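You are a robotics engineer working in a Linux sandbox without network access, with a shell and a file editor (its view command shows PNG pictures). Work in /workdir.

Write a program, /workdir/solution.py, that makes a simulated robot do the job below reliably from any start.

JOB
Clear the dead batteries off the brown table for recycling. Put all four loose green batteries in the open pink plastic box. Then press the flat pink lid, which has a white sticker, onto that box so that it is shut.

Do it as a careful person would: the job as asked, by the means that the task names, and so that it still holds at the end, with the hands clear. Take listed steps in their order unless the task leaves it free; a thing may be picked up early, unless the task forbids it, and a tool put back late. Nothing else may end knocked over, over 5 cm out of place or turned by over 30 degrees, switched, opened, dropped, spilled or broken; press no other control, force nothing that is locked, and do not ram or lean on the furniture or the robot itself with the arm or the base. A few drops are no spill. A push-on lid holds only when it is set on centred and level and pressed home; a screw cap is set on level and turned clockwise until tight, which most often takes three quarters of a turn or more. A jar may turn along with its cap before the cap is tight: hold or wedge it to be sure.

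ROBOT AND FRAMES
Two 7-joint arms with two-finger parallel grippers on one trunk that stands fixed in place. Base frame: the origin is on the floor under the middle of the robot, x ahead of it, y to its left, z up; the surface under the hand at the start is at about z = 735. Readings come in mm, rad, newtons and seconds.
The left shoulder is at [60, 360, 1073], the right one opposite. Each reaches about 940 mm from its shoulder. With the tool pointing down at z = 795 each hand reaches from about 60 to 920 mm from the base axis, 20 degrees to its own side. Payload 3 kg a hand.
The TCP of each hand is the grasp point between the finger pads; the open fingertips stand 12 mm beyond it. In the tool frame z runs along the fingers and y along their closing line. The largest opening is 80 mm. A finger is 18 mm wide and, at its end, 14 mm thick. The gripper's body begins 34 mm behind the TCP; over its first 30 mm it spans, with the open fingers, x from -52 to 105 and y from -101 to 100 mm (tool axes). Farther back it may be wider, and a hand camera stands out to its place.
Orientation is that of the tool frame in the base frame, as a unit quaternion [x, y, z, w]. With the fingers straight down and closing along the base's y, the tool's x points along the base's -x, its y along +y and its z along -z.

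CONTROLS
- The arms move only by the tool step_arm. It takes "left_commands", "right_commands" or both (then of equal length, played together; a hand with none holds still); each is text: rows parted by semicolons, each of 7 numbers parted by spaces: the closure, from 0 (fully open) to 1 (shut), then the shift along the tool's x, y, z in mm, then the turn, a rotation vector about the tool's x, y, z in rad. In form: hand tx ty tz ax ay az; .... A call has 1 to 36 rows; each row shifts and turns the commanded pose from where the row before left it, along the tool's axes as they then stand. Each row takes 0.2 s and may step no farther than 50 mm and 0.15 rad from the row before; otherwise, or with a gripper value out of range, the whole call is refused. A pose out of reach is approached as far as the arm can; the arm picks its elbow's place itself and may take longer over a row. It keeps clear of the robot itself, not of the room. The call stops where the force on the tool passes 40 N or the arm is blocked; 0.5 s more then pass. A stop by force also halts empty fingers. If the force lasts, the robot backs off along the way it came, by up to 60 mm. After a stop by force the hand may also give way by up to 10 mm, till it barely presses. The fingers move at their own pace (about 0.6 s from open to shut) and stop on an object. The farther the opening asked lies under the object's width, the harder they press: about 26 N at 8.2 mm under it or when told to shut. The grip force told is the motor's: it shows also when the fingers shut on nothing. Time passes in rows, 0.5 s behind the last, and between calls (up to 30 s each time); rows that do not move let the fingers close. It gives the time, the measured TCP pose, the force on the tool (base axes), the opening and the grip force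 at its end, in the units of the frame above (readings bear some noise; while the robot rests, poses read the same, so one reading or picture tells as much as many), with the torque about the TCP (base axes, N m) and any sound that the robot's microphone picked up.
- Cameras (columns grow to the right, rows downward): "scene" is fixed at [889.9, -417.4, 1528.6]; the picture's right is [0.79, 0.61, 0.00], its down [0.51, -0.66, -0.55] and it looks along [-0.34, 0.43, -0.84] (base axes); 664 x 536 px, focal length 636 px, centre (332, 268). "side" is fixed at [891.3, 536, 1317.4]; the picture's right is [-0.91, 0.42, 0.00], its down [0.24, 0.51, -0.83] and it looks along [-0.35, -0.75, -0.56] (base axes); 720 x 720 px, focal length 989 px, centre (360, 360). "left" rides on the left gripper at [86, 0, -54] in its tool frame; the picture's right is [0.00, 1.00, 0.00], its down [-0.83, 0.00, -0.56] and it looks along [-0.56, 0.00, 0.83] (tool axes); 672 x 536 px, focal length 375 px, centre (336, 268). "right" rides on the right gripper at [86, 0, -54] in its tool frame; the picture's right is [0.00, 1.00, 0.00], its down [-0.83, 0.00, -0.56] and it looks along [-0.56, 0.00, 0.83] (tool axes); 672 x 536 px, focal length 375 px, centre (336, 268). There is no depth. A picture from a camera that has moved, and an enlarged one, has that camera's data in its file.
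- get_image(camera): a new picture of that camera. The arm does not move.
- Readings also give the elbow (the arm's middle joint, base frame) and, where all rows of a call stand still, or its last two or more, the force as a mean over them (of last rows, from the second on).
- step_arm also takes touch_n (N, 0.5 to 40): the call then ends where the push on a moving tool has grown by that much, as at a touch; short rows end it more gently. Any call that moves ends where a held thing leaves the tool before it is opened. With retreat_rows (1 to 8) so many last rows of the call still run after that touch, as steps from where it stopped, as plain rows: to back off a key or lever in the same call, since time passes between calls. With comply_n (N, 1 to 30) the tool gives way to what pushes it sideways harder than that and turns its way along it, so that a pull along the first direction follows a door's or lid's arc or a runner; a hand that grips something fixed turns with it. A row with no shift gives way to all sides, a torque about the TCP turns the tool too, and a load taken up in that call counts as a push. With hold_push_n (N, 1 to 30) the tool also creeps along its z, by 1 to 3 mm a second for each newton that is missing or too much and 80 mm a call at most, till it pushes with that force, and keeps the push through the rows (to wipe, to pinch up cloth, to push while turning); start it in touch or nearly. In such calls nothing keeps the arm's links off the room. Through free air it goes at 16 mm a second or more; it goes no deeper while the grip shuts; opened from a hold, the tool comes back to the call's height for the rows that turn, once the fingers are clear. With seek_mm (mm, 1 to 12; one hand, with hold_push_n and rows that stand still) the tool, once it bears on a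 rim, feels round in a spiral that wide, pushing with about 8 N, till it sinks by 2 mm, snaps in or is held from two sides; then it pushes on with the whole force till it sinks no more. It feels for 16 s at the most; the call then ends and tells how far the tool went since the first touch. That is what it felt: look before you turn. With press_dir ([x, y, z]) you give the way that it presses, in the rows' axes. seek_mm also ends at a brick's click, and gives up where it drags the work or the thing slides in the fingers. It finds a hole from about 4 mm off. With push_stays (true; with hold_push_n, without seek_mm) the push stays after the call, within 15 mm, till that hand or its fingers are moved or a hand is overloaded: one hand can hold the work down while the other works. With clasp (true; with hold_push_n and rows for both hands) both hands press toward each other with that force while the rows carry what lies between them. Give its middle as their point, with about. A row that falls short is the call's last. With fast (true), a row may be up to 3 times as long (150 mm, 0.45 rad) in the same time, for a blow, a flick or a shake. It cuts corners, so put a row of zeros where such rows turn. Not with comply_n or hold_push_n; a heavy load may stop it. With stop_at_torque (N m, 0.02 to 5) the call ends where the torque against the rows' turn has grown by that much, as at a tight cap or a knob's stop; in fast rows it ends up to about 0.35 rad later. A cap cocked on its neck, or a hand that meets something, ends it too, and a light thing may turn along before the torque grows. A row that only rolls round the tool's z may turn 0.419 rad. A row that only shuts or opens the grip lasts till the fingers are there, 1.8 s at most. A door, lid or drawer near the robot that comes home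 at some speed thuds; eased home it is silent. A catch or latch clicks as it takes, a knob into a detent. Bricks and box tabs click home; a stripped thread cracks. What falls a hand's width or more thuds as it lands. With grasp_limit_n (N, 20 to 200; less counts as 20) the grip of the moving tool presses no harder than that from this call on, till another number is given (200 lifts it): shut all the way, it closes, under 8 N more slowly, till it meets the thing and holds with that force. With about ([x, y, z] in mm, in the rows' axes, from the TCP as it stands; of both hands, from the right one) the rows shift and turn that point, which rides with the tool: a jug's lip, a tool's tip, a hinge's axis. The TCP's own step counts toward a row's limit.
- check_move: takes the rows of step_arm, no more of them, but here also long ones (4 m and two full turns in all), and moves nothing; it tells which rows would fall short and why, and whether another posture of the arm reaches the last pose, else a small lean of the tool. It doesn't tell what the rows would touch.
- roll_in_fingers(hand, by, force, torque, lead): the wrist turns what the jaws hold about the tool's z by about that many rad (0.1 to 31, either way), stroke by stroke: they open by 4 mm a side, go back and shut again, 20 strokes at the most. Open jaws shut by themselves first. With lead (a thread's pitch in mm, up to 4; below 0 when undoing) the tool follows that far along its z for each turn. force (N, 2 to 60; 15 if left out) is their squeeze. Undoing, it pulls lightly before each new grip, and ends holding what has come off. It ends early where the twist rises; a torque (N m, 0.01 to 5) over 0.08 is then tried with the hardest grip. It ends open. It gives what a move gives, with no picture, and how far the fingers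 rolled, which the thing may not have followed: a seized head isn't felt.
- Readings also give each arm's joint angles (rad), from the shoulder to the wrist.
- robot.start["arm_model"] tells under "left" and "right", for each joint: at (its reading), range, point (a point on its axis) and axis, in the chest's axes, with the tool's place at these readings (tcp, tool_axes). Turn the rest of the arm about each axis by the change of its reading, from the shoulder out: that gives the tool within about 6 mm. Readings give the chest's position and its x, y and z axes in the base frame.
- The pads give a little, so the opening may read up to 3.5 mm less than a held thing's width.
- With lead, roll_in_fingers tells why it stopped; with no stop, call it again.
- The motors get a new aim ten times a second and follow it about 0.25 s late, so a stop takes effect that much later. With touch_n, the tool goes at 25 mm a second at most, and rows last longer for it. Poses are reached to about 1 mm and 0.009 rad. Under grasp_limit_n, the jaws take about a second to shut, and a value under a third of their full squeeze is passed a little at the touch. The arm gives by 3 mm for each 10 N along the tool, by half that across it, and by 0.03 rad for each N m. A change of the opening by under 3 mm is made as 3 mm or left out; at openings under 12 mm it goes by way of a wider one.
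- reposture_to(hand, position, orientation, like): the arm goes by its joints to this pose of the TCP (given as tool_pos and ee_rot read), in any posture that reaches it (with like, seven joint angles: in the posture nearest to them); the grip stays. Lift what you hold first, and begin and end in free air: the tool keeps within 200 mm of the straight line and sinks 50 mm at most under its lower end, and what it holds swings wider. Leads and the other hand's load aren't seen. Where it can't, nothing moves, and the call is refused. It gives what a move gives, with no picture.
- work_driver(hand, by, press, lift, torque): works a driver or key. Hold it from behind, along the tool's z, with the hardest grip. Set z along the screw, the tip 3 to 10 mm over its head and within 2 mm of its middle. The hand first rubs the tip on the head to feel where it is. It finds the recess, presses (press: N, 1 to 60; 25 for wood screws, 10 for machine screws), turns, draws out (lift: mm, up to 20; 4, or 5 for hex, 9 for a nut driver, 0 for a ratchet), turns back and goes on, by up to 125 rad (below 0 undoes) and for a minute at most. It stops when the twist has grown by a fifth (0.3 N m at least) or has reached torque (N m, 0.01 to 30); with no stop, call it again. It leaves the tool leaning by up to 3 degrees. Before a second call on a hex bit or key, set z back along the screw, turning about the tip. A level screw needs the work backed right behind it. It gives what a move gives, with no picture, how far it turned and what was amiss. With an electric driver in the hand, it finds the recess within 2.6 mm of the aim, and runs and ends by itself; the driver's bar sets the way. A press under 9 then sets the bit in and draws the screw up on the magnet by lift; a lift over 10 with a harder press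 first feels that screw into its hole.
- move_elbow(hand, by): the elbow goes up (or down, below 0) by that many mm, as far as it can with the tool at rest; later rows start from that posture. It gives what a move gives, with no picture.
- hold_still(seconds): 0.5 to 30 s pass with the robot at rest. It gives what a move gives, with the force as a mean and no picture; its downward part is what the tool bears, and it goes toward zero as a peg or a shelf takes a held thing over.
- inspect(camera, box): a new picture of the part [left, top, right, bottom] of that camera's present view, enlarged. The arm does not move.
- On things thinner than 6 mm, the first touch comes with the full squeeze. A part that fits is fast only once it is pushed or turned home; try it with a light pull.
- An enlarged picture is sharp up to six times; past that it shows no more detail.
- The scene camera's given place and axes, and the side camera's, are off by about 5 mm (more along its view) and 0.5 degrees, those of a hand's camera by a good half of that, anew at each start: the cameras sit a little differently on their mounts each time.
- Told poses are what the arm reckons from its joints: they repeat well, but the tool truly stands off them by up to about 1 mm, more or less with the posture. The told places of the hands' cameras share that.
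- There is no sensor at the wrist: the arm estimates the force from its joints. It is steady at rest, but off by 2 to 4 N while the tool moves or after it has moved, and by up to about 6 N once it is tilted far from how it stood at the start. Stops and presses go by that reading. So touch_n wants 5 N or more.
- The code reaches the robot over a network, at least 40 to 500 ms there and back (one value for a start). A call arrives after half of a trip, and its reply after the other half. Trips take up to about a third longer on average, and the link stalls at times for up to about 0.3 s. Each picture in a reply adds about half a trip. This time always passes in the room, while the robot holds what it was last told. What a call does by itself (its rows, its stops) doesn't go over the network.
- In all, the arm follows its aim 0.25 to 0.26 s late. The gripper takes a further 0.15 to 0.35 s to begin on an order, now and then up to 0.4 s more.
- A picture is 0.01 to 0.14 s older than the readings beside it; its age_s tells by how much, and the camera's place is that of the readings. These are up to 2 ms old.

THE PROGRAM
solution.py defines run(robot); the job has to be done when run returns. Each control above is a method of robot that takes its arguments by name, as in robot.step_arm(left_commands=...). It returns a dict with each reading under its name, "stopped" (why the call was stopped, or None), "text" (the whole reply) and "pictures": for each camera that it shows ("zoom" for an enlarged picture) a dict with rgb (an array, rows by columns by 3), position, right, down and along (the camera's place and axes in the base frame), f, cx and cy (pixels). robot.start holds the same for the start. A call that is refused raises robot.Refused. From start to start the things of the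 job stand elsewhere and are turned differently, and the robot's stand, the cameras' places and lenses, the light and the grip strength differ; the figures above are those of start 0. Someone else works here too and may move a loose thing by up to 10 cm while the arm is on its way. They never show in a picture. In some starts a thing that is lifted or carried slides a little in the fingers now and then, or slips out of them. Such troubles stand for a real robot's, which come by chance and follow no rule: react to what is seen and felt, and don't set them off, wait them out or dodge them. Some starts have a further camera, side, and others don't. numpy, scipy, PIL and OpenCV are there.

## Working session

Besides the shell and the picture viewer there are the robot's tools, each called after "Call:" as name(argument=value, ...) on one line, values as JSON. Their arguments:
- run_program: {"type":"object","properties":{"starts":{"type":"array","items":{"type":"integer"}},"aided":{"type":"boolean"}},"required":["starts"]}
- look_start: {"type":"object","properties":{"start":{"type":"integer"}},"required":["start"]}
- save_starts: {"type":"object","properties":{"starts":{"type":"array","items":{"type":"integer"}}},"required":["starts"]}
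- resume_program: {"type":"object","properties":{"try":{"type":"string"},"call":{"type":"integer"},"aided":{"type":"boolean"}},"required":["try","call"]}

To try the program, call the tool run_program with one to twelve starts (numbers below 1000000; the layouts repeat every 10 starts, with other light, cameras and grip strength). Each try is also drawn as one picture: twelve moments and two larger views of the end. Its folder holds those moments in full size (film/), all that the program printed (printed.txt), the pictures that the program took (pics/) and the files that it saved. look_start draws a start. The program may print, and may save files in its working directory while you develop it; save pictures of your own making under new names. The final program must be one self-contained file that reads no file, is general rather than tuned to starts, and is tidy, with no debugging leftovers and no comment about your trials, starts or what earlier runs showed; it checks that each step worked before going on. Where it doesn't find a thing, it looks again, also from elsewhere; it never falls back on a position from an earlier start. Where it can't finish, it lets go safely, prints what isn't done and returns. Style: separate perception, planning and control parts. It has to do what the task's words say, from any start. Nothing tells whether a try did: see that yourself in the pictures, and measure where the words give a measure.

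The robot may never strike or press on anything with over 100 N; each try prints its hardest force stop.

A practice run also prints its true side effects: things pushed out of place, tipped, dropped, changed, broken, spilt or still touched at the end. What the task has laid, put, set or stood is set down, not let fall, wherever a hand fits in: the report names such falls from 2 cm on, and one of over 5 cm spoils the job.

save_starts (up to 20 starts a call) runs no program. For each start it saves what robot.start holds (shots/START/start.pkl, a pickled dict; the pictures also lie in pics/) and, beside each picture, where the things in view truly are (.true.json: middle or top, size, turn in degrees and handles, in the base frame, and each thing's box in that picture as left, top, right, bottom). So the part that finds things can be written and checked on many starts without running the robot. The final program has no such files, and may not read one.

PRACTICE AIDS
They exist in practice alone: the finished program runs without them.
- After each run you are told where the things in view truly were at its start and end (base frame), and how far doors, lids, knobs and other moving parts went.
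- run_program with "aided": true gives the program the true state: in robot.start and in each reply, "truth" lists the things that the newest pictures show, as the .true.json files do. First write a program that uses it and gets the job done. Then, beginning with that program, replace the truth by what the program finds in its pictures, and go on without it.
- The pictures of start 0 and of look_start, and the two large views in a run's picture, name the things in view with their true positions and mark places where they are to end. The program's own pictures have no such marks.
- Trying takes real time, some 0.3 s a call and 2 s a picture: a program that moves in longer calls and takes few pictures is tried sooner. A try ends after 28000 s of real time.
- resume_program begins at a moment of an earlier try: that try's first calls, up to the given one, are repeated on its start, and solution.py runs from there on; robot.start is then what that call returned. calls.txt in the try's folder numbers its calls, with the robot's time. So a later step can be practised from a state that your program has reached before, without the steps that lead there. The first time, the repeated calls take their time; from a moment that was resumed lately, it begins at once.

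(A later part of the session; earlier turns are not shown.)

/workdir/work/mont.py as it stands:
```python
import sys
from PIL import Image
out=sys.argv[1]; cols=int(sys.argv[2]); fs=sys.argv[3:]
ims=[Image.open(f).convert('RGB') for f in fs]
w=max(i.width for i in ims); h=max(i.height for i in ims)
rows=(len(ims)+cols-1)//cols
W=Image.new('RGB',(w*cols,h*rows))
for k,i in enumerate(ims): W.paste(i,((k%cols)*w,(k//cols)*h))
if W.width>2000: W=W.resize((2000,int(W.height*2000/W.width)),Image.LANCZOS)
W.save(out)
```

View /workdir/work/m1.png

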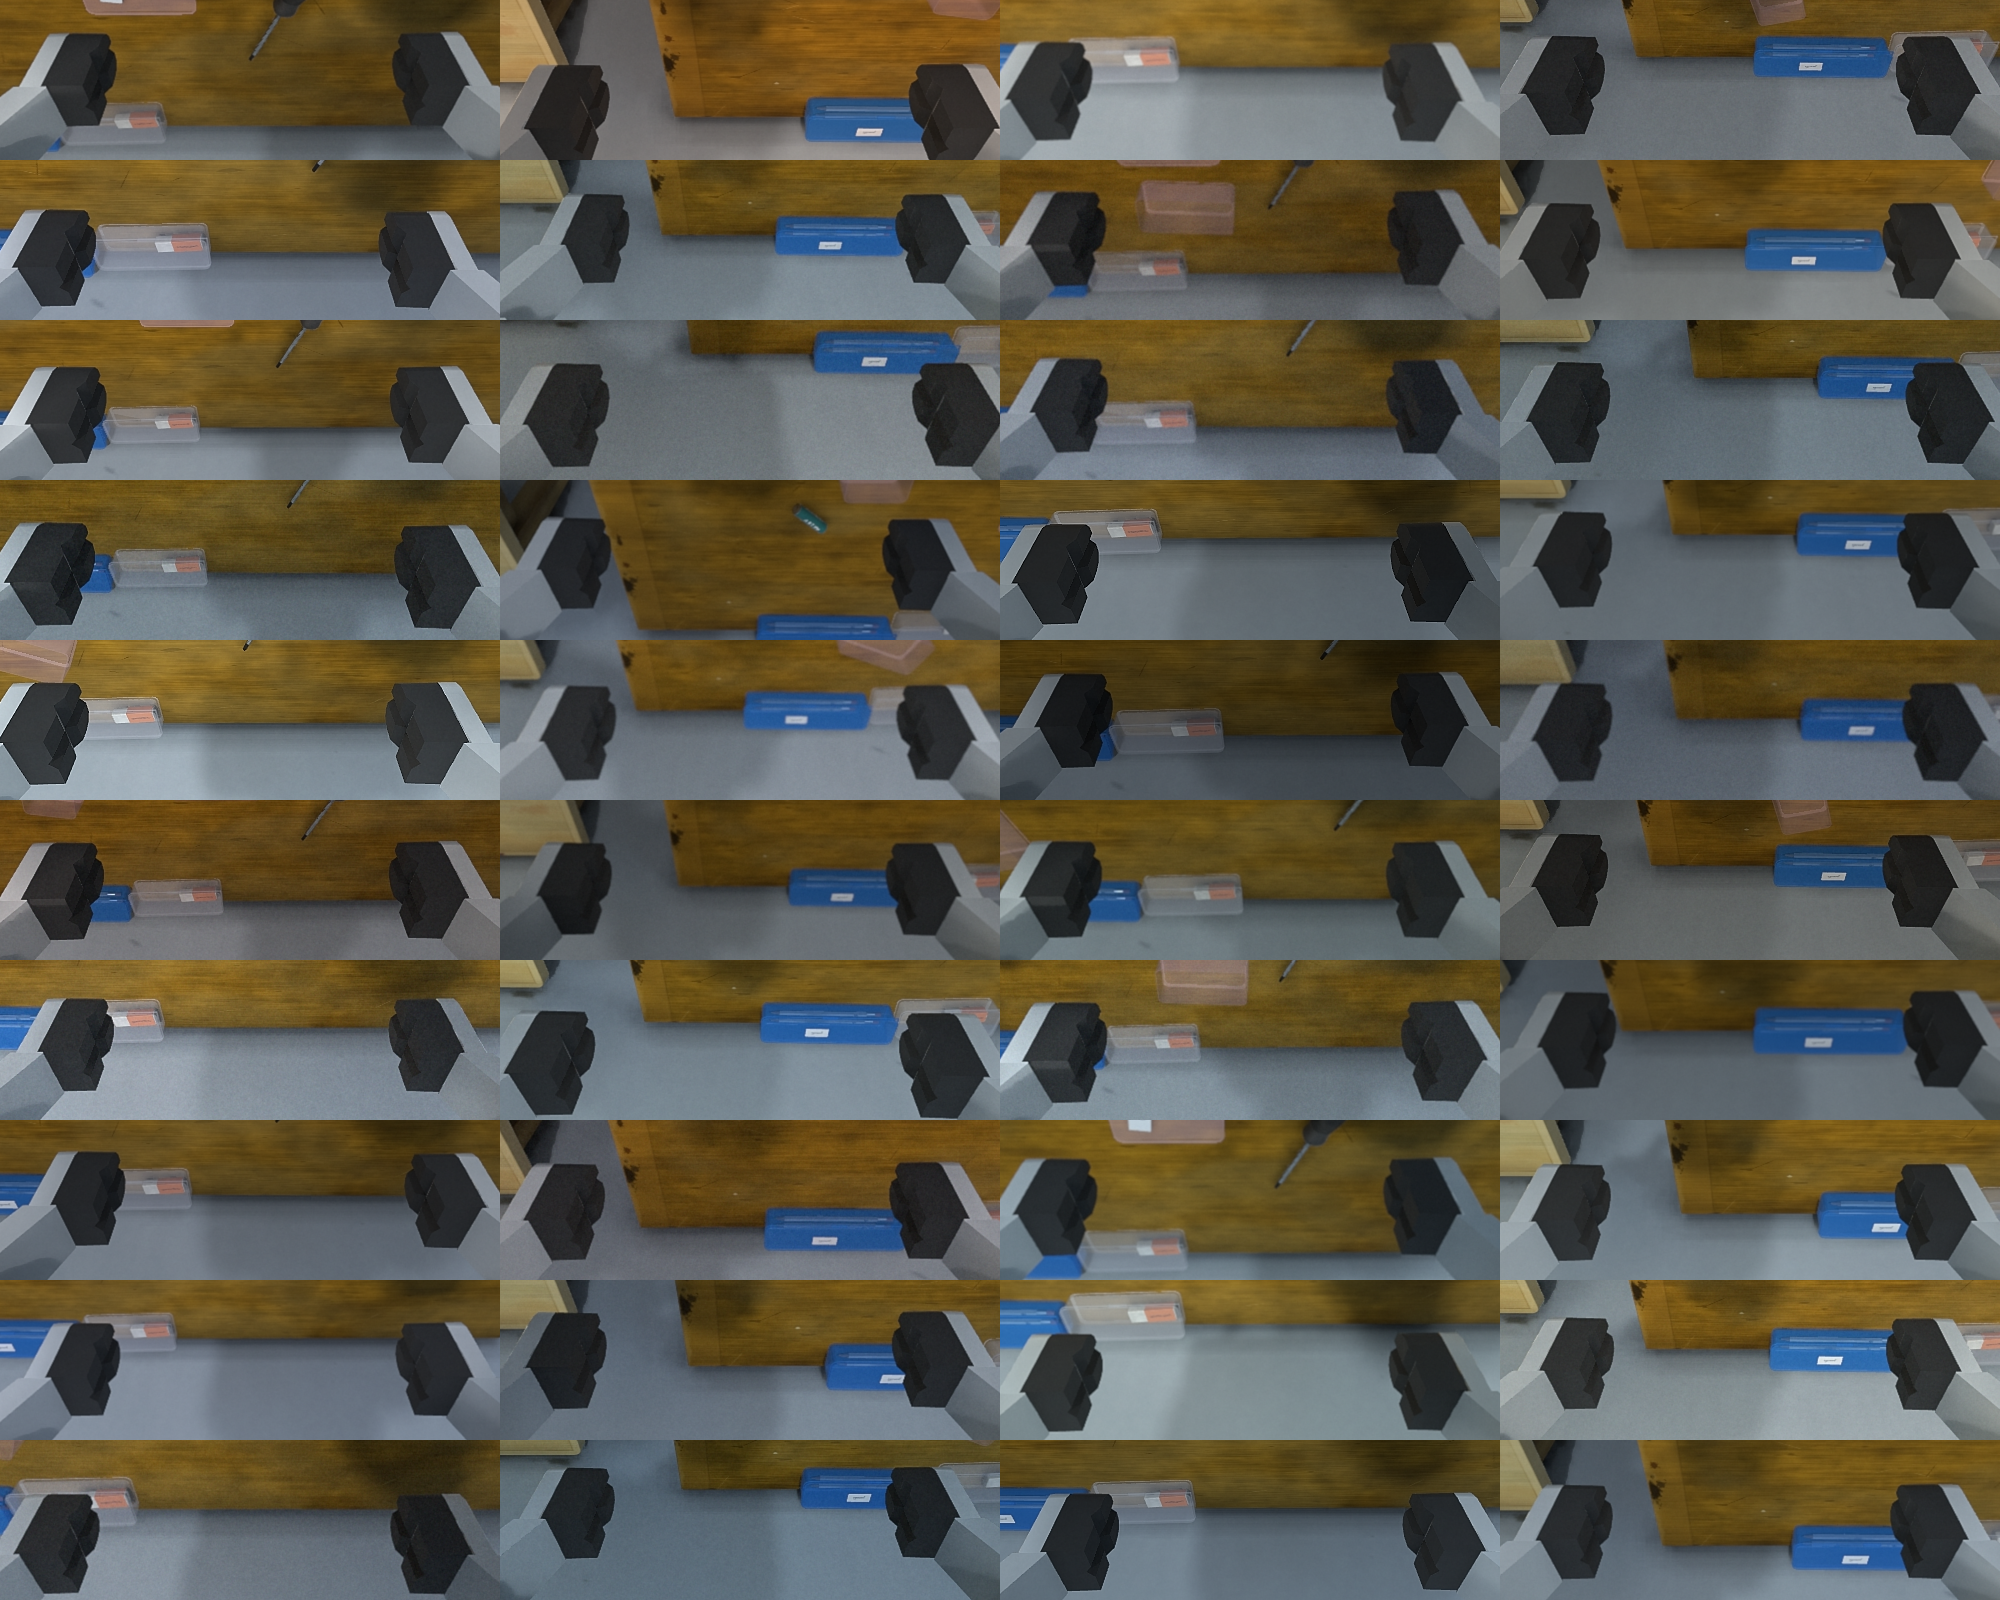

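```bash
cd /workdir; cat > work/lib1.py <<'EOF'
import numpy as np, pickle, math
from scipy.spatial.transform import Rotation as Rot

def down(yaw, pitch=0.0, roll=0.0):
    R = Rot.from_euler('z', yaw).as_matrix() @ np.diag([-1.0, 1.0, -1.0])
    return R @ Rot.from_euler('y', pitch).as_matrix() @ Rot.from_euler('x', roll).as_matrix()

class Arm:
    def __init__(s, robot, hand, shared):
        s.robot, s.hand, s.sh = robot, hand, shared
        s.closure = 0.0
        s.cp, s.cR = s.pos, s.R
    @property
    def r(s): return s.sh['r']
    @property
    def pos(s): return np.array(s.r[s.hand+'_tool_pos'], float)
    @property
    def R(s): return Rot.from_quat(s.r[s.hand+'_ee_rot']).as_matrix()
    def rows(s, p, R, step=40, turn=0.14, closure=None):
        if closure is not None: s.closure = closure
        p0, R0 = s.cp, s.cR
        rv = Rot.from_matrix(R0.T @ R).as_rotvec()
        n = max(1, math.ceil(np.linalg.norm(p-p0)/step), math.ceil(np.linalg.norm(rv)/turn))
        out = []; Rc = R0
        dR = Rot.from_rotvec(rv/n).as_matrix()
        for i in range(n):
            t = Rc.T @ ((p-p0)/n)
            out.append([s.closure, *t, *(rv/n)])
            Rc = Rc @ dR
        s.cp, s.cR = p, R
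        return out
    def send(s, rows, tag='', **kw):
        txt = ';'.join(' '.join('%.5f' % v for v in r) for r in rows)
        r = s.robot.step_arm(**{s.hand+'_commands': txt}, **kw)
        s.sh['r'] = r
        known = {'clock', 'left', 'right', 'chest'}
        extra = [l for l in r['text'].split('\n') if not l.startswith(tuple(known))]
        print(tag, s.hand, 'cmd', s.cp.round(1), 'err', (s.pos-s.cp).round(1), np.degrees(Rot.from_matrix(s.R@s.cR.T).as_rotvec()).round(2), 'stopped', r['stopped'], 'F', r[s.hand+'_ft_force'], 'M', r[s.hand+'_moment'], 'gap', r[s.hand+'_finger_gap'], r[s.hand+'_gripper_force'], 't', r['clock'], extra)
        if r['stopped'] or 'hold_push_n' in kw: s.cp, s.cR = s.pos, s.R
        return r
    def move(s, p, R=None, step=40, closure=None, tag='move', **kw):
        p = np.array(p, float)
        return s.send(s.rows(p, s.cR if R is None else R, step, closure=closure), tag, **kw)
    def still(s, n=1, closure=None, tag='still', **kw):
        if closure is not None: s.closure = closure
        return s.send([[s.closure, 0, 0, 0, 0, 0, 0]]*n, tag, **kw)

def truth(r, name):
    return [t for t in r['truth'] if t['name'] == name and t['centre'][0] < 900]
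def show(r, *names):
    for n in names:
        for t in truth(r, n): print('    TRUTH', n, t['centre'], t['yaw'], t['tilt'], t['foot_top_z'])
EOF
cat work/lib1.py > solution.py; cat >> solution.py <<'EOF'

def run(robot):
    sh = {'r': robot.start}
    L, Rr = Arm(robot, 'left', sh), Arm(robot, 'right', sh)
    lid = truth(robot.start, 'box lid')[0]; box = truth(robot.start, 'plastic box')[0]
    Rr.move([500, -400, 1050], down(0))
    c = np.array(lid['centre'])
    L.move([c[0], c[1], 800], down(-math.pi/2))
    L.still(); L.still(5)
    L.move([c[0], c[1], 756])
    L.still(3)
    robot.get_image(camera='left')
    L.move([c[0], c[1], 740], step=2, touch_n=5, tag='touch')
    L.still(3)
    L.move(L.cp+[0, 0, 1.0])
    L.still(3)
    robot.get_image(camera='left')
    L.still(1, closure=1, tag='grip')
    L.still(3)
    show(robot.get_image(camera='left'), 'box lid')
    L.move(L.cp+[0, 0, 55], step=15)
    show(robot.get_image(camera='left'), 'box lid')
    b = np.array(box['centre']); yaw = math.radians(box['yaw']-180)
    R = down(yaw)
    p = b - 2.0*R[:, 1]
    L.move([p[0], p[1], 800], R)
    show(robot.get_image(camera='left'), 'box lid')
    L.move([p[0], p[1], 785], R)
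    L.still(3)
    show(robot.get_image(camera='left'), 'box lid', 'plastic box')
    L.move([p[0], p[1], 770], step=1.5, touch_n=5, tag='touch')
    L.still(3)
    show(robot.get_image(camera='left'), 'box lid', 'plastic box')
    L.still(10, hold_push_n=10, tag='push10')
    show(robot.get_image(camera='left'), 'box lid', 'plastic box')
    L.still(1, closure=0, tag='open')
    L.move(L.cp+[0, 0, 30])
    show(robot.get_image(camera='left'), 'box lid', 'plastic box')
    L.move([b[0], b[1], 790], closure=1)
    L.still(3)
    L.move([b[0], b[1], 770], step=1.5, touch_n=5, tag='touch')
    for f in (10, 15, 20, 25, 30):
        L.still(8, hold_push_n=f, tag='push%d' % f)
    L.move(L.cp+[0, 0, 50])
    L.still(1, closure=0, tag='open')
    show(robot.get_image(camera='left'), 'box lid', 'plastic box')
EOF
```

```text
(no output)
```

Call:
run_program(starts=[5], aided=true)

```text
start 5: the program ran to its end; ended at 50 s after 41 calls; force stops 0; side effects: none; picture: runs/004_start5/film.png
truly, at the start (base frame, mm): battery middle [596.0, -109.0, 742.0], turned -70.0 degrees; plastic box middle [662.0, 33.0, 751.0], turned 123.0 degrees; battery middle [591.0, 176.0, 742.0], turned -20.0 degrees; battery middle [733.0, -98.0, 742.0], turned -45.0 degrees; battery middle [545.0, 80.0, 742.0], turned -90.0 degrees; box lid middle [728.0, 200.0, 737.0], turned -90.0 degrees; cross screwdriver middle [750.0, 360.0, 750.0], turned -20.0 degrees
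truly, at the end (base frame, mm): battery middle [596.0, -109.0, 742.0], turned -70.0 degrees; plastic box middle [678.0, 37.0, 751.0], turned 123.0 degrees; battery middle [591.0, 176.0, 742.0], turned -20.0 degrees; battery middle [733.0, -98.0, 742.0], turned -45.0 degrees; battery middle [545.0, 80.0, 742.0], turned -90.0 degrees; box lid middle [676.0, 35.0, 769.0], turned -57.0 degrees; box lid middle [976.0, 126.0, 763.0], turned -88.0 degrees; pencil middle [978.0, -56.0, 743.0], turned -91.0 degrees; plastic box middle [978.0, 126.0, 748.0], turned -88.0 degrees; box lid middle [986.0, -56.0, 768.0], turned -91.0 degrees; cross screwdriver middle [750.0, 360.0, 750.0], turned -20.0 degrees; plastic box middle [988.0, -56.0, 751.0], turned -91.0 degrees; eraser middle [978.0, 160.0, 745.0], turned -84.0 degrees; pencil middle [996.0, -56.0, 743.0], turned -91.0 degrees
771.0]
    TRUTH plastic box [662.0, 33.0, 751.0] 123.0 0 [735.0, 767.0]
open left cmd [660.6  31.1 780.8] err [-0.2  0.1 -0.5] [-0.   -0.    0.16] stopped None F [-1.2, 0.7, -1.3] M [0.03, -0.09, -0.02] gap 79.9 0.1 t 31.6 ['heard: snap']
move left cmd [660.6  31.1 810.8] err [-1.3  1.9 -6.2] [-0.19  0.37  0.16] stopped None F [-1.2, 0.5, -1.5] M [0.17, -0.12, -0.05] gap 79.9 0.1 t 32.4 []
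    TRUTH box lid [661.0, 31.0, 769.0] -57.0 0 [767.0, 771.0]
    TRUTH plastic box [662.0, 32.0, 751.0] 123.0 0 [735.0, 767.0]
move left cmd [662.  33. 790.] err [-1.6  1.5 -6.4] [-0.19  0.37  0.16] stopped None F [-0.6, 0.8, -1.1] M [0.08, 0.01, -0.05] gap 0.0 25.0 t 33.9 []
still left cmd [662.  33. 790.] err [-1.5  1.4 -6.3] [-0.19  0.37  0.16] stopped None F [-0.9, 0.5, -1.7] M [0.09, 0.0, -0.05] gap 0.0 25.3 t 35.1 []
touch left cmd [662.  33. 770.] err [-1.2  1.2 13.7] [-0.19  0.37  0.16] stopped stopped in row 4 (left hand): the force on the tool changed by as much as was asked; the commanded pose now lies on the row's line, as far along as the tool got F [-1.0, 0.7, -1.4] M [0.08, -0.06, -0.05] gap 0.0 25.7 t 36.5 ["stopped in row 4 (left hand): the force on the tool changed by as much as was asked; the commanded pose now lies on the row's line, as far along as the tool got"]
push10 left cmd [660.8  34.2 783.7] err [ 1.2 -1.   0. ] [-0.06 -0.36 -0.  ] stopped None F [-0.3, 0.3, 8.4] M [0.02, -0.03, -0.04] gap 0.0 25.7 t 38.7 []
push15 left cmd [662.   33.2 783.7] err [ 0.5 -0.3 -0.2] [-0.16 -0.05 -0.  ] stopped None F [-3.0, 1.9, 15.7] M [0.06, 0.0, -0.03] gap 0.0 25.4 t 40.9 []
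push20 left cmd [662.5  32.9 783.5] err [ 0.9 -0.1 -0.2] [ 0.05 -0.16  0.  ] stopped None F [-3.1, 0.8, 18.8] M [0.09, 0.02, -0.02] gap 0.0 25.7 t 43.1 []
push25 left cmd [663.4  32.8 783.3] err [ 0.7 -0.6 -0.1] [-0.05 -0.1  -0.  ] stopped None F [-3.5, 2.7, 24.0] M [0.11, 0.08, -0.02] gap 0.0 25.1 t 45.4 []
push30 left cmd [664.1  32.2 783.2] err [ 0.6 -0.4 -0.1] [-0.05 -0.1  -0.  ] stopped None F [-4.6, 2.6, 30.1] M [0.12, 0.09, 0.0] gap 0.0 25.8 t 47.6 []
move left cmd [664.7  31.8 833.1] err [ -4.    2.6 -18.9] [0.23 0.66 0.  ] stopped None F [-0.8, 0.4, -1.5] M [0.08, -0.05, -0.08] gap 0.0 25.3 t 48.6 []
open left cmd [664.7  31.8 833.1] err [ -3.6   2.3 -18.8] [0.23 0.66 0.  ] stopped None F [-1.2, 0.2, -1.3] M [0.04, -0.08, -0.06] gap 79.6 0.1 t 50.0 []
    TRUTH box lid [676.0, 35.0, 769.0] -57.0 0 [767.0, 771.0]
    TRUTH plastic box [678.0, 37.0, 751.0] 123.0 0 [735.0, 767.0]
```

```bash
cd /workdir; D=$(ls -d runs/*_start5 | tail -1); cat $D/printed.txt; cd $D/pics; F=$(ls *.png | grep -v ^000); echo $F; python3 ../../../work/mont.py ../../../work/m1.png 3 $(echo $F | cut -d' ' -f2-10)
```

```text
move right cmd [ 500. -400. 1050.] err [ 0.1  0.3 -0.3] [-0.11  0.    0.  ] stopped None F [1.3, 0.8, -0.1] M [-0.23, 0.17, -0.09] gap 79.9 0.2 t 2.4 []
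move left cmd [728. 200. 800.] err [ 0.2  0.1 -0.5] [ 0.    0.   -0.08] stopped None F [-1.4, -0.6, -0.5] M [0.35, -0.03, 0.03] gap 79.9 0.1 t 5.4 []
still left cmd [728. 200. 800.] err [ 0.   0.  -0.5] [0.   0.   0.16] stopped None F [-0.6, -1.0, 0.3] M [0.35, 0.05, 0.05] gap 79.9 0.1 t 6.2 []
still left cmd [728. 200. 800.] err [ 0.   0.  -0.4] [0.   0.   0.16] stopped None F [-0.4, -1.0, 0.3] M [0.36, 0.07, 0.05] gap 79.9 0.0 t 7.8 []
move left cmd [728. 200. 756.] err [ 0.2  0.  -0.2] [0.   0.   0.16] stopped None F [-0.9, 0.3, -1.1] M [0.13, 0.07, -0.05] gap 79.9 0.1 t 8.9 []
still left cmd [728. 200. 756.] err [0.1 0.  0. ] [0.   0.   0.16] stopped None F [-1.1, 0.2, -0.8] M [0.13, 0.06, -0.05] gap 79.9 0.1 t 10.1 []
touch left cmd [728. 200. 740.] err [0.4 0.  7.4] [0.   0.   0.16] stopped stopped in row 7 (left hand): the force on the tool changed by as much as was asked; the commanded pose now lies on the row's line, as far along as the tool got F [-1.2, 0.7, -1.1] M [0.01, -0.1, -0.06] gap 79.9 0.0 t 12.3 ["stopped in row 7 (left hand): the force on the tool changed by as much as was asked; the commanded pose now lies on the row's line, as far along as the tool got"]
still left cmd [728.4 200.  747.4] err [0.2 0.1 0. ] [0. 0. 0.] stopped None F [-1.1, 0.6, -1.2] M [0.01, -0.12, -0.07] gap 79.9 0.0 t 13.5 []
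move left cmd [728.4 200.  748.4] err [0.3 0.2 0.2] [0. 0. 0.] stopped None F [-0.9, 1.0, -1.6] M [0.03, -0.13, -0.11] gap 79.9 0.0 t 14.3 []
still left cmd [728.4 200.  748.4] err [0.3 0.1 0.1] [0. 0. 0.] stopped None F [-1.0, 0.8, -1.4] M [0.05, -0.13, -0.1] gap 79.9 0.1 t 15.5 []
grip left cmd [728.4 200.  748.4] err [0.3 0.1 0. ] [0. 0. 0.] stopped None F [-0.8, 0.9, -1.4] M [0.04, -0.11, -0.1] gap 72.7 36.4 t 17.1 []
still left cmd [728.4 200.  748.4] err [0.3 0.1 0. ] [0. 0. 0.] stopped None F [-0.9, 0.8, -1.4] M [0.05, -0.12, -0.11] gap 72.7 37.3 t 18.4 []
    TRUTH box lid [728.0, 200.0, 737.0] -90.0 1 [734.0, 739.0]
move left cmd [728.4 200.  803.4] err [-0.4  0.8  0. ] [-0.    0.16  0.  ] stopped None F [0.0, 0.7, -0.7] M [0.06, -0.04, -0.15] gap 72.7 37.2 t 19.9 []
    TRUTH box lid [728.0, 200.0, 792.0] -90.0 1 [789.0, 794.0]
move left cmd [660.3  31.9 800. ] err [-0.5  1.3  0. ] [ 0.25 -0.26 -0.64] stopped None F [0.3, -0.2, -0.7] M [0.09, 0.02, 0.08] gap 72.7 37.2 t 21.7 []
    TRUTH box lid [660.0, 32.0, 788.0] -58.0 1 [786.0, 791.0]
move left cmd [660.3  31.9 785. ] err [-1.   0.5  0.2] [ 0.15 -0.21 -0.13] stopped None F [0.2, -0.1, -0.4] M [-0.06, 0.04, -0.03] gap 72.7 37.0 t 22.7 []
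still left cmd [660.3  31.9 785. ] err [-1.1  0.6  0.1] [ 0.15 -0.21 -0.13] stopped None F [0.3, -0.1, -0.5] M [-0.05, 0.06, -0.03] gap 72.7 37.4 t 23.9 []
    TRUTH box lid [659.0, 32.0, 773.0] -57.0 1 [771.0, 776.0]
    TRUTH plastic box [662.0, 33.0, 751.0] 123.0 0 [735.0, 767.0]
touch left cmd [660.3  31.9 770. ] err [-0.7 -0.  11.6] [ 0.15 -0.21 -0.13] stopped stopped in row 6 (left hand): the force on the tool changed by as much as was asked; the commanded pose now lies on the row's line, as far along as the tool got F [-1.0, 0.4, 0.1] M [0.02, -0.15, -0.01] gap 72.7 36.4 t 25.9 ["stopped in row 6 (left hand): the force on the tool changed by as much as was asked; the commanded pose now lies on the row's line, as far along as the tool got"]
still left cmd [659.6  31.9 781.6] err [0. 0. 0.] [0. 0. 0.] stopped None F [-1.2, 0.7, 0.4] M [0.03, -0.19, 0.0] gap 72.7 37.3 t 27.1 []
    TRUTH box lid [660.0, 32.0, 770.0] -57.0 1 [767.0, 772.0]
    TRUTH plastic box [662.0, 33.0, 751.0] 123.0 0 [735.0, 767.0]
push10 left cmd [659.6  31.9 781.6] err [ 1.  -0.8 -0.8] [ 0.09 -0.31 -0.  ] stopped None F [-1.8, 1.3, 9.7] M [0.22, -0.17, -0.01] gap 72.7 37.5 t 29.8 []
    TRUTH box lid [661.0, 31.0, 769.0] -57.0 0 [767.0, 771.0]
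    TRUTH plastic box [662.0, 33.0, 751.0] 123.0 0 [735.0, 767.0]
open left cmd [660.6  31.1 780.8] err [-0.2  0.1 -0.5] [-0.   -0.    0.16] stopped None F [-1.2, 0.7, -1.3] M [0.03, -0.09, -0.02] gap 79.9 0.1 t 31.6 ['heard: snap']
move left cmd [660.6  31.1 810.8] err [-1.3  1.9 -6.2] [-0.19  0.37  0.16] stopped None F [-1.2, 0.5, -1.5] M [0.17, -0.12, -0.05] gap 79.9 0.1 t 32.4 []
    TRUTH box lid [661.0, 31.0, 769.0] -57.0 0 [767.0, 771.0]
    TRUTH plastic box [662.0, 32.0, 751.0] 123.0 0 [735.0, 767.0]
move left cmd [662.  33. 790.] err [-1.6  1.5 -6.4] [-0.19  0.37  0.16] stopped None F [-0.6, 0.8, -1.1] M [0.08, 0.01, -0.05] gap 0.0 25.0 t 33.9 []
still left cmd [662.  33. 790.] err [-1.5  1.4 -6.3] [-0.19  0.37  0.16] stopped None F [-0.9, 0.5, -1.7] M [0.09, 0.0, -0.05] gap 0.0 25.3 t 35.1 []
touch left cmd [662.  33. 770.] err [-1.2  1.2 13.7] [-0.19  0.37  0.16] stopped stopped in row 4 (left hand): the force on the tool changed by as much as was asked; the commanded pose now lies on the row's line, as far along as the tool got F [-1.0, 0.7, -1.4] M [0.08, -0.06, -0.05] gap 0.0 25.7 t 36.5 ["stopped in row 4 (left hand): the force on the tool changed by as much as was asked; the commanded pose now lies on the row's line, as far along as the tool got"]
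push10 left cmd [660.8  34.2 783.7] err [ 1.2 -1.   0. ] [-0.06 -0.36 -0.  ] stopped None F [-0.3, 0.3, 8.4] M [0.02, -0.03, -0.04] gap 0.0 25.7 t 38.7 []
push15 left cmd [662.   33.2 783.7] err [ 0.5 -0.3 -0.2] [-0.16 -0.05 -0.  ] stopped None F [-3.0, 1.9, 15.7] M [0.06, 0.0, -0.03] gap 0.0 25.4 t 40.9 []
push20 left cmd [662.5  32.9 783.5] err [ 0.9 -0.1 -0.2] [ 0.05 -0.16  0.  ] stopped None F [-3.1, 0.8, 18.8] M [0.09, 0.02, -0.02] gap 0.0 25.7 t 43.1 []
push25 left cmd [663.4  32.8 783.3] err [ 0.7 -0.6 -0.1] [-0.05 -0.1  -0.  ] stopped None F [-3.5, 2.7, 24.0] M [0.11, 0.08, -0.02] gap 0.0 25.1 t 45.4 []
push30 left cmd [664.1  32.2 783.2] err [ 0.6 -0.4 -0.1] [-0.05 -0.1  -0.  ] stopped None F [-4.6, 2.6, 30.1] M [0.12, 0.09, 0.0] gap 0.0 25.8 t 47.6 []
move left cmd [664.7  31.8 833.1] err [ -4.    2.6 -18.9] [0.23 0.66 0.  ] stopped None F [-0.8, 0.4, -1.5] M [0.08, -0.05, -0.08] gap 0.0 25.3 t 48.6 []
open left cmd [664.7  31.8 833.1] err [ -3.6   2.3 -18.8] [0.23 0.66 0.  ] stopped None F [-1.2, 0.2, -1.3] M [0.04, -0.08, -0.06] gap 79.6 0.1 t 50.0 []
    TRUTH box lid [676.0, 35.0, 769.0] -57.0 0 [767.0, 771.0]
    TRUTH plastic box [678.0, 37.0, 751.0] 123.0 0 [735.0, 767.0]
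008_left.png 014_left.png 018_left.png 020_left.png 022_left.png 026_left.png 029_left.png 032_left.png 035_left.png 049_left.png
```

View /workdir/work/m1.png

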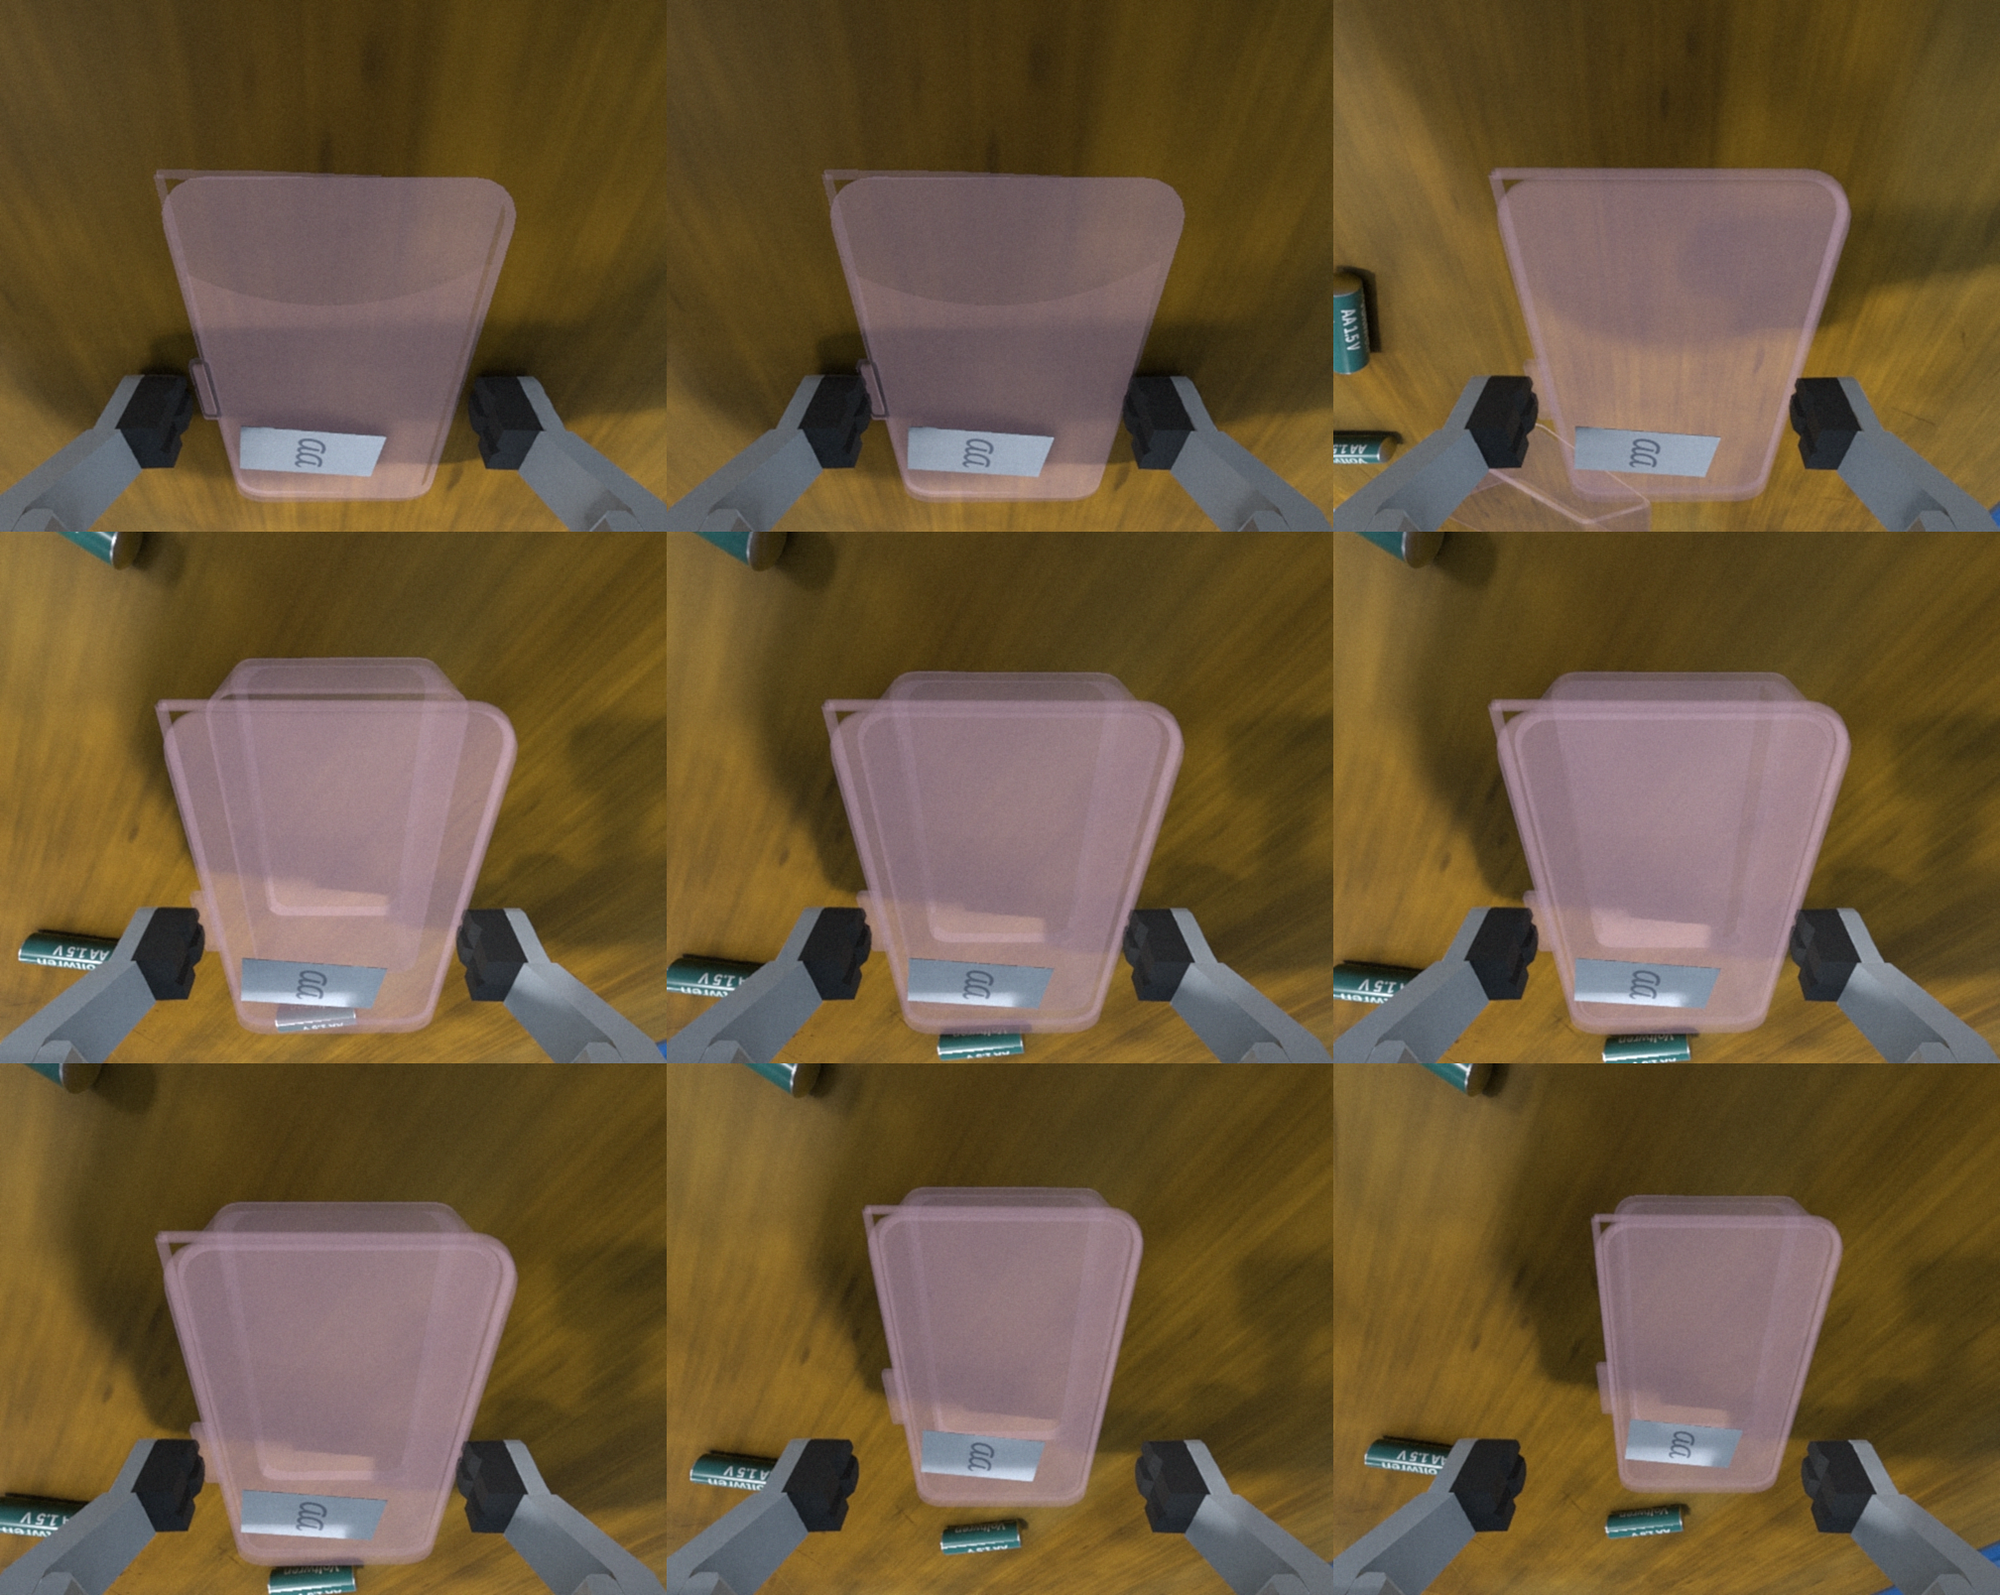

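```bash
cd /workdir; sed -n 8,20p runs/004_start5/calls.txt; python3 - <<'EOF'
s=open('work/lib1.py').read()
s=s.replace("known = {'clock', 'left', 'right', 'chest'}","known = {'clock', 'left', 'right', 'chest', 'stopped'}").replace("'stopped', r['stopped'],","'stopped', (r['stopped'] or '')[:60],")
open('work/lib1.py','w').write(s)
EOF
cat work/lib1.py > solution.py; cat >> solution.py <<'EOF'

def run(robot):
    sh = {'r': robot.start}
    L = Arm(robot, 'left', sh); L.closure = 1
    L.still(2); L.cp, L.cR = L.pos, L.R
    R = down(math.radians(-57))
    for dx, dy in ((0, 6), (0, 4.5), (0, 3.5), (0, 2.5), (0, 1.5), (0, 0)):
        r = robot.get_image(camera='left')
        b = np.array(truth(r, 'plastic box')[0]['centre'])
        p = b - 2.0*R[:, 1] + dx*R[:, 0] + dy*R[:, 1]
        print('==== offset', dx, dy)
        L.move([p[0], p[1], 787], R)
        L.move([p[0], p[1], 770], step=1.5, touch_n=5, tag='touch')
        heard = False
        for f in (5, 8, 12, 16):
            r = L.still(8, hold_push_n=f, tag='push%d' % f)
            if 'heard' in r['text']: heard = True; break
        show(robot.get_image(camera='left'), 'box lid', 'plastic box')
        if heard: break
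        r = L.move(L.cp+[0, 0, 18])
        if 'heard' in r['text']: break
        L.still(1); L.cp, L.cR = L.pos, L.R
    L.still(1, closure=0, tag='open')
    L.move(L.cp+[0, 0, 40])
    L.still(1); L.cp, L.cR = L.pos, L.R
    r = robot.get_image(camera='left'); show(r, 'box lid', 'plastic box')
    b = np.array(truth(r, 'plastic box')[0]['centre'])
    L.move([b[0], b[1], 790], R, closure=1)
    L.still(3)
    L.move([b[0], b[1], 770], step=1.5, touch_n=5, tag='touch')
    for f in (10, 15, 20, 25, 30):
        L.still(8, hold_push_n=f, tag='push%d' % f)
        show(robot.get_image(camera='left'), 'box lid', 'plastic box')
    L.move(L.cp+[0, 0, 50])
    show(robot.get_image(camera='left'), 'box lid', 'plastic box')
EOF
```

```text
8 12.3 s step_arm
9 13.5 s step_arm
10 14.3 s step_arm
11 15.5 s step_arm
12 15.6 s get_image
13 17.1 s step_arm
14 18.4 s step_arm
15 18.5 s get_image
16 19.9 s step_arm
17 20.0 s get_image
18 21.7 s step_arm
19 21.8 s get_image
20 22.7 s step_arm
```

Call:
resume_program(try="runs/004_start5", call=17, aided=true)

```text
start 5: the program ran to its end; ended at 111 s after 68 calls; force stops 0; side effects: none; picture: runs/005_start5/film.png
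truly, at the start (base frame, mm): battery middle [596.0, -109.0, 742.0], turned -70.0 degrees; plastic box middle [662.0, 33.0, 751.0], turned 123.0 degrees; battery middle [591.0, 176.0, 742.0], turned -20.0 degrees; battery middle [733.0, -98.0, 742.0], turned -45.0 degrees; battery middle [545.0, 80.0, 742.0], turned -90.0 degrees; box lid middle [728.0, 200.0, 737.0], turned -90.0 degrees; cross screwdriver middle [750.0, 360.0, 750.0], turned -20.0 degrees
truly, at the end (base frame, mm): battery middle [596.0, -109.0, 742.0], turned -70.0 degrees; plastic box middle [672.0, 28.0, 751.0], turned 122.0 degrees; battery middle [591.0, 176.0, 742.0], turned -20.0 degrees; battery middle [733.0, -98.0, 742.0], turned -45.0 degrees; battery middle [545.0, 80.0, 742.0], turned -90.0 degrees; box lid middle [670.0, 27.0, 768.0], turned -57.0 degrees; box lid middle [976.0, 126.0, 763.0], turned -88.0 degrees; pencil middle [978.0, -56.0, 743.0], turned -91.0 degrees; plastic box middle [978.0, 126.0, 748.0], turned -88.0 degrees; box lid middle [986.0, -56.0, 768.0], turned -91.0 degrees; plastic box middle [988.0, -56.0, 751.0], turned -91.0 degrees; eraser middle [978.0, 160.0, 745.0], turned -84.0 degrees; pencil middle [996.0, -56.0, 743.0], turned -91.0 degrees; cross screwdriver middle [750.0, 360.0, 750.0], turned -20.0 degrees
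-0.2] M [-0.16, 0.17, -0.06] gap 79.9 0.1 t 92.1 []
still left cmd [667.   29.3 819.6] err [-0.7  1.1 -8.6] [-0.14  0.47 -0.  ] stopped  F [0.4, 1.7, 0.9] M [-0.1, 0.16, -0.08] gap 79.9 0.0 t 92.9 []
    TRUTH box lid [667.0, 29.0, 768.0] -57.0 0 [766.0, 770.0]
    TRUTH plastic box [668.0, 30.0, 751.0] 122.0 0 [735.0, 767.0]
move left cmd [668.  30. 790.] err [-0.2 -0.2 -0.6] [ 0.26  0.25 -0.23] stopped  F [-0.3, 0.7, 0.5] M [-0.01, 0.03, -0.05] gap 0.0 25.2 t 94.4 []
still left cmd [668.  30. 790.] err [-0.3 -0.2 -0.6] [ 0.26  0.25 -0.23] stopped  F [-0.6, 0.7, 0.5] M [-0.02, 0.0, -0.05] gap 0.0 25.5 t 95.6 []
touch left cmd [668.  30. 770.] err [ 0.4 -0.5 12.7] [ 0.26  0.25 -0.23] stopped stopped in row 9 (left hand): the force on the tool changed  F [-0.3, 0.5, 0.4] M [0.03, -0.05, 0.0] gap 0.0 25.5 t 98.0 []
push10 left cmd [668.4  29.5 782.7] err [ 0.4 -0.2 -0.3] [-0.22 -0.4  -0.1 ] stopped  F [-1.5, 2.0, 10.3] M [0.0, -0.06, -0.01] gap 0.0 25.2 t 100.2 []
    TRUTH box lid [668.0, 29.0, 768.0] -57.0 0 [766.0, 770.0]
    TRUTH plastic box [670.0, 30.0, 751.0] 122.0 0 [735.0, 767.0]
push15 left cmd [668.8  29.3 782.4] err [ 0.4 -0.1 -0.2] [-0.05 -0.1  -0.  ] stopped  F [-2.0, 1.2, 13.6] M [0.02, -0.03, 0.0] gap 0.0 25.9 t 102.5 []
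    TRUTH box lid [668.0, 28.0, 768.0] -57.0 0 [766.0, 770.0]
    TRUTH plastic box [670.0, 29.0, 751.0] 122.0 0 [735.0, 767.0]
push20 left cmd [669.2  29.2 782.2] err [ 0.6 -0.4 -0.2] [-0.11 -0.2  -0.  ] stopped  F [-1.9, 2.5, 18.8] M [0.07, 0.0, -0.01] gap 0.0 25.6 t 104.9 []
    TRUTH box lid [669.0, 28.0, 768.0] -57.0 0 [766.0, 770.0]
    TRUTH plastic box [671.0, 29.0, 751.0] 122.0 0 [735.0, 767.0]
push25 left cmd [669.8  28.8 782. ] err [ 0.8 -0.6 -0.1] [-0.06 -0.1   0.1 ] stopped  F [-3.0, 2.3, 25.2] M [0.06, 0.02, 0.0] gap 0.0 25.2 t 107.3 []
    TRUTH box lid [670.0, 27.0, 768.0] -57.0 0 [766.0, 770.0]
    TRUTH plastic box [672.0, 29.0, 751.0] 122.0 0 [735.0, 767.0]
push30 left cmd [670.6  28.2 781.9] err [ 0.9 -0.5 -0.1] [-0.16 -0.05 -0.  ] stopped  F [-3.4, 1.9, 30.0] M [0.06, 0.05, 0.0] gap 0.0 25.3 t 109.6 []
    TRUTH box lid [671.0, 27.0, 768.0] -57.0 0 [766.0, 770.0]
    TRUTH plastic box [673.0, 28.0, 751.0] 122.0 0 [735.0, 767.0]
move left cmd [671.5  27.7 831.8] err [ -3.8   2.5 -17.4] [ 0.33  0.6  -0.1 ] stopped  F [0.2, 2.7, -0.2] M [-0.23, 0.11, -0.03] gap 0.0 25.9 t 110.8 []
    TRUTH box lid [670.0, 27.0, 768.0] -57.0 0 [766.0, 770.0]
    TRUTH plastic box [672.0, 28.0, 751.0] 122.0 0 [735.0, 767.0]
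```

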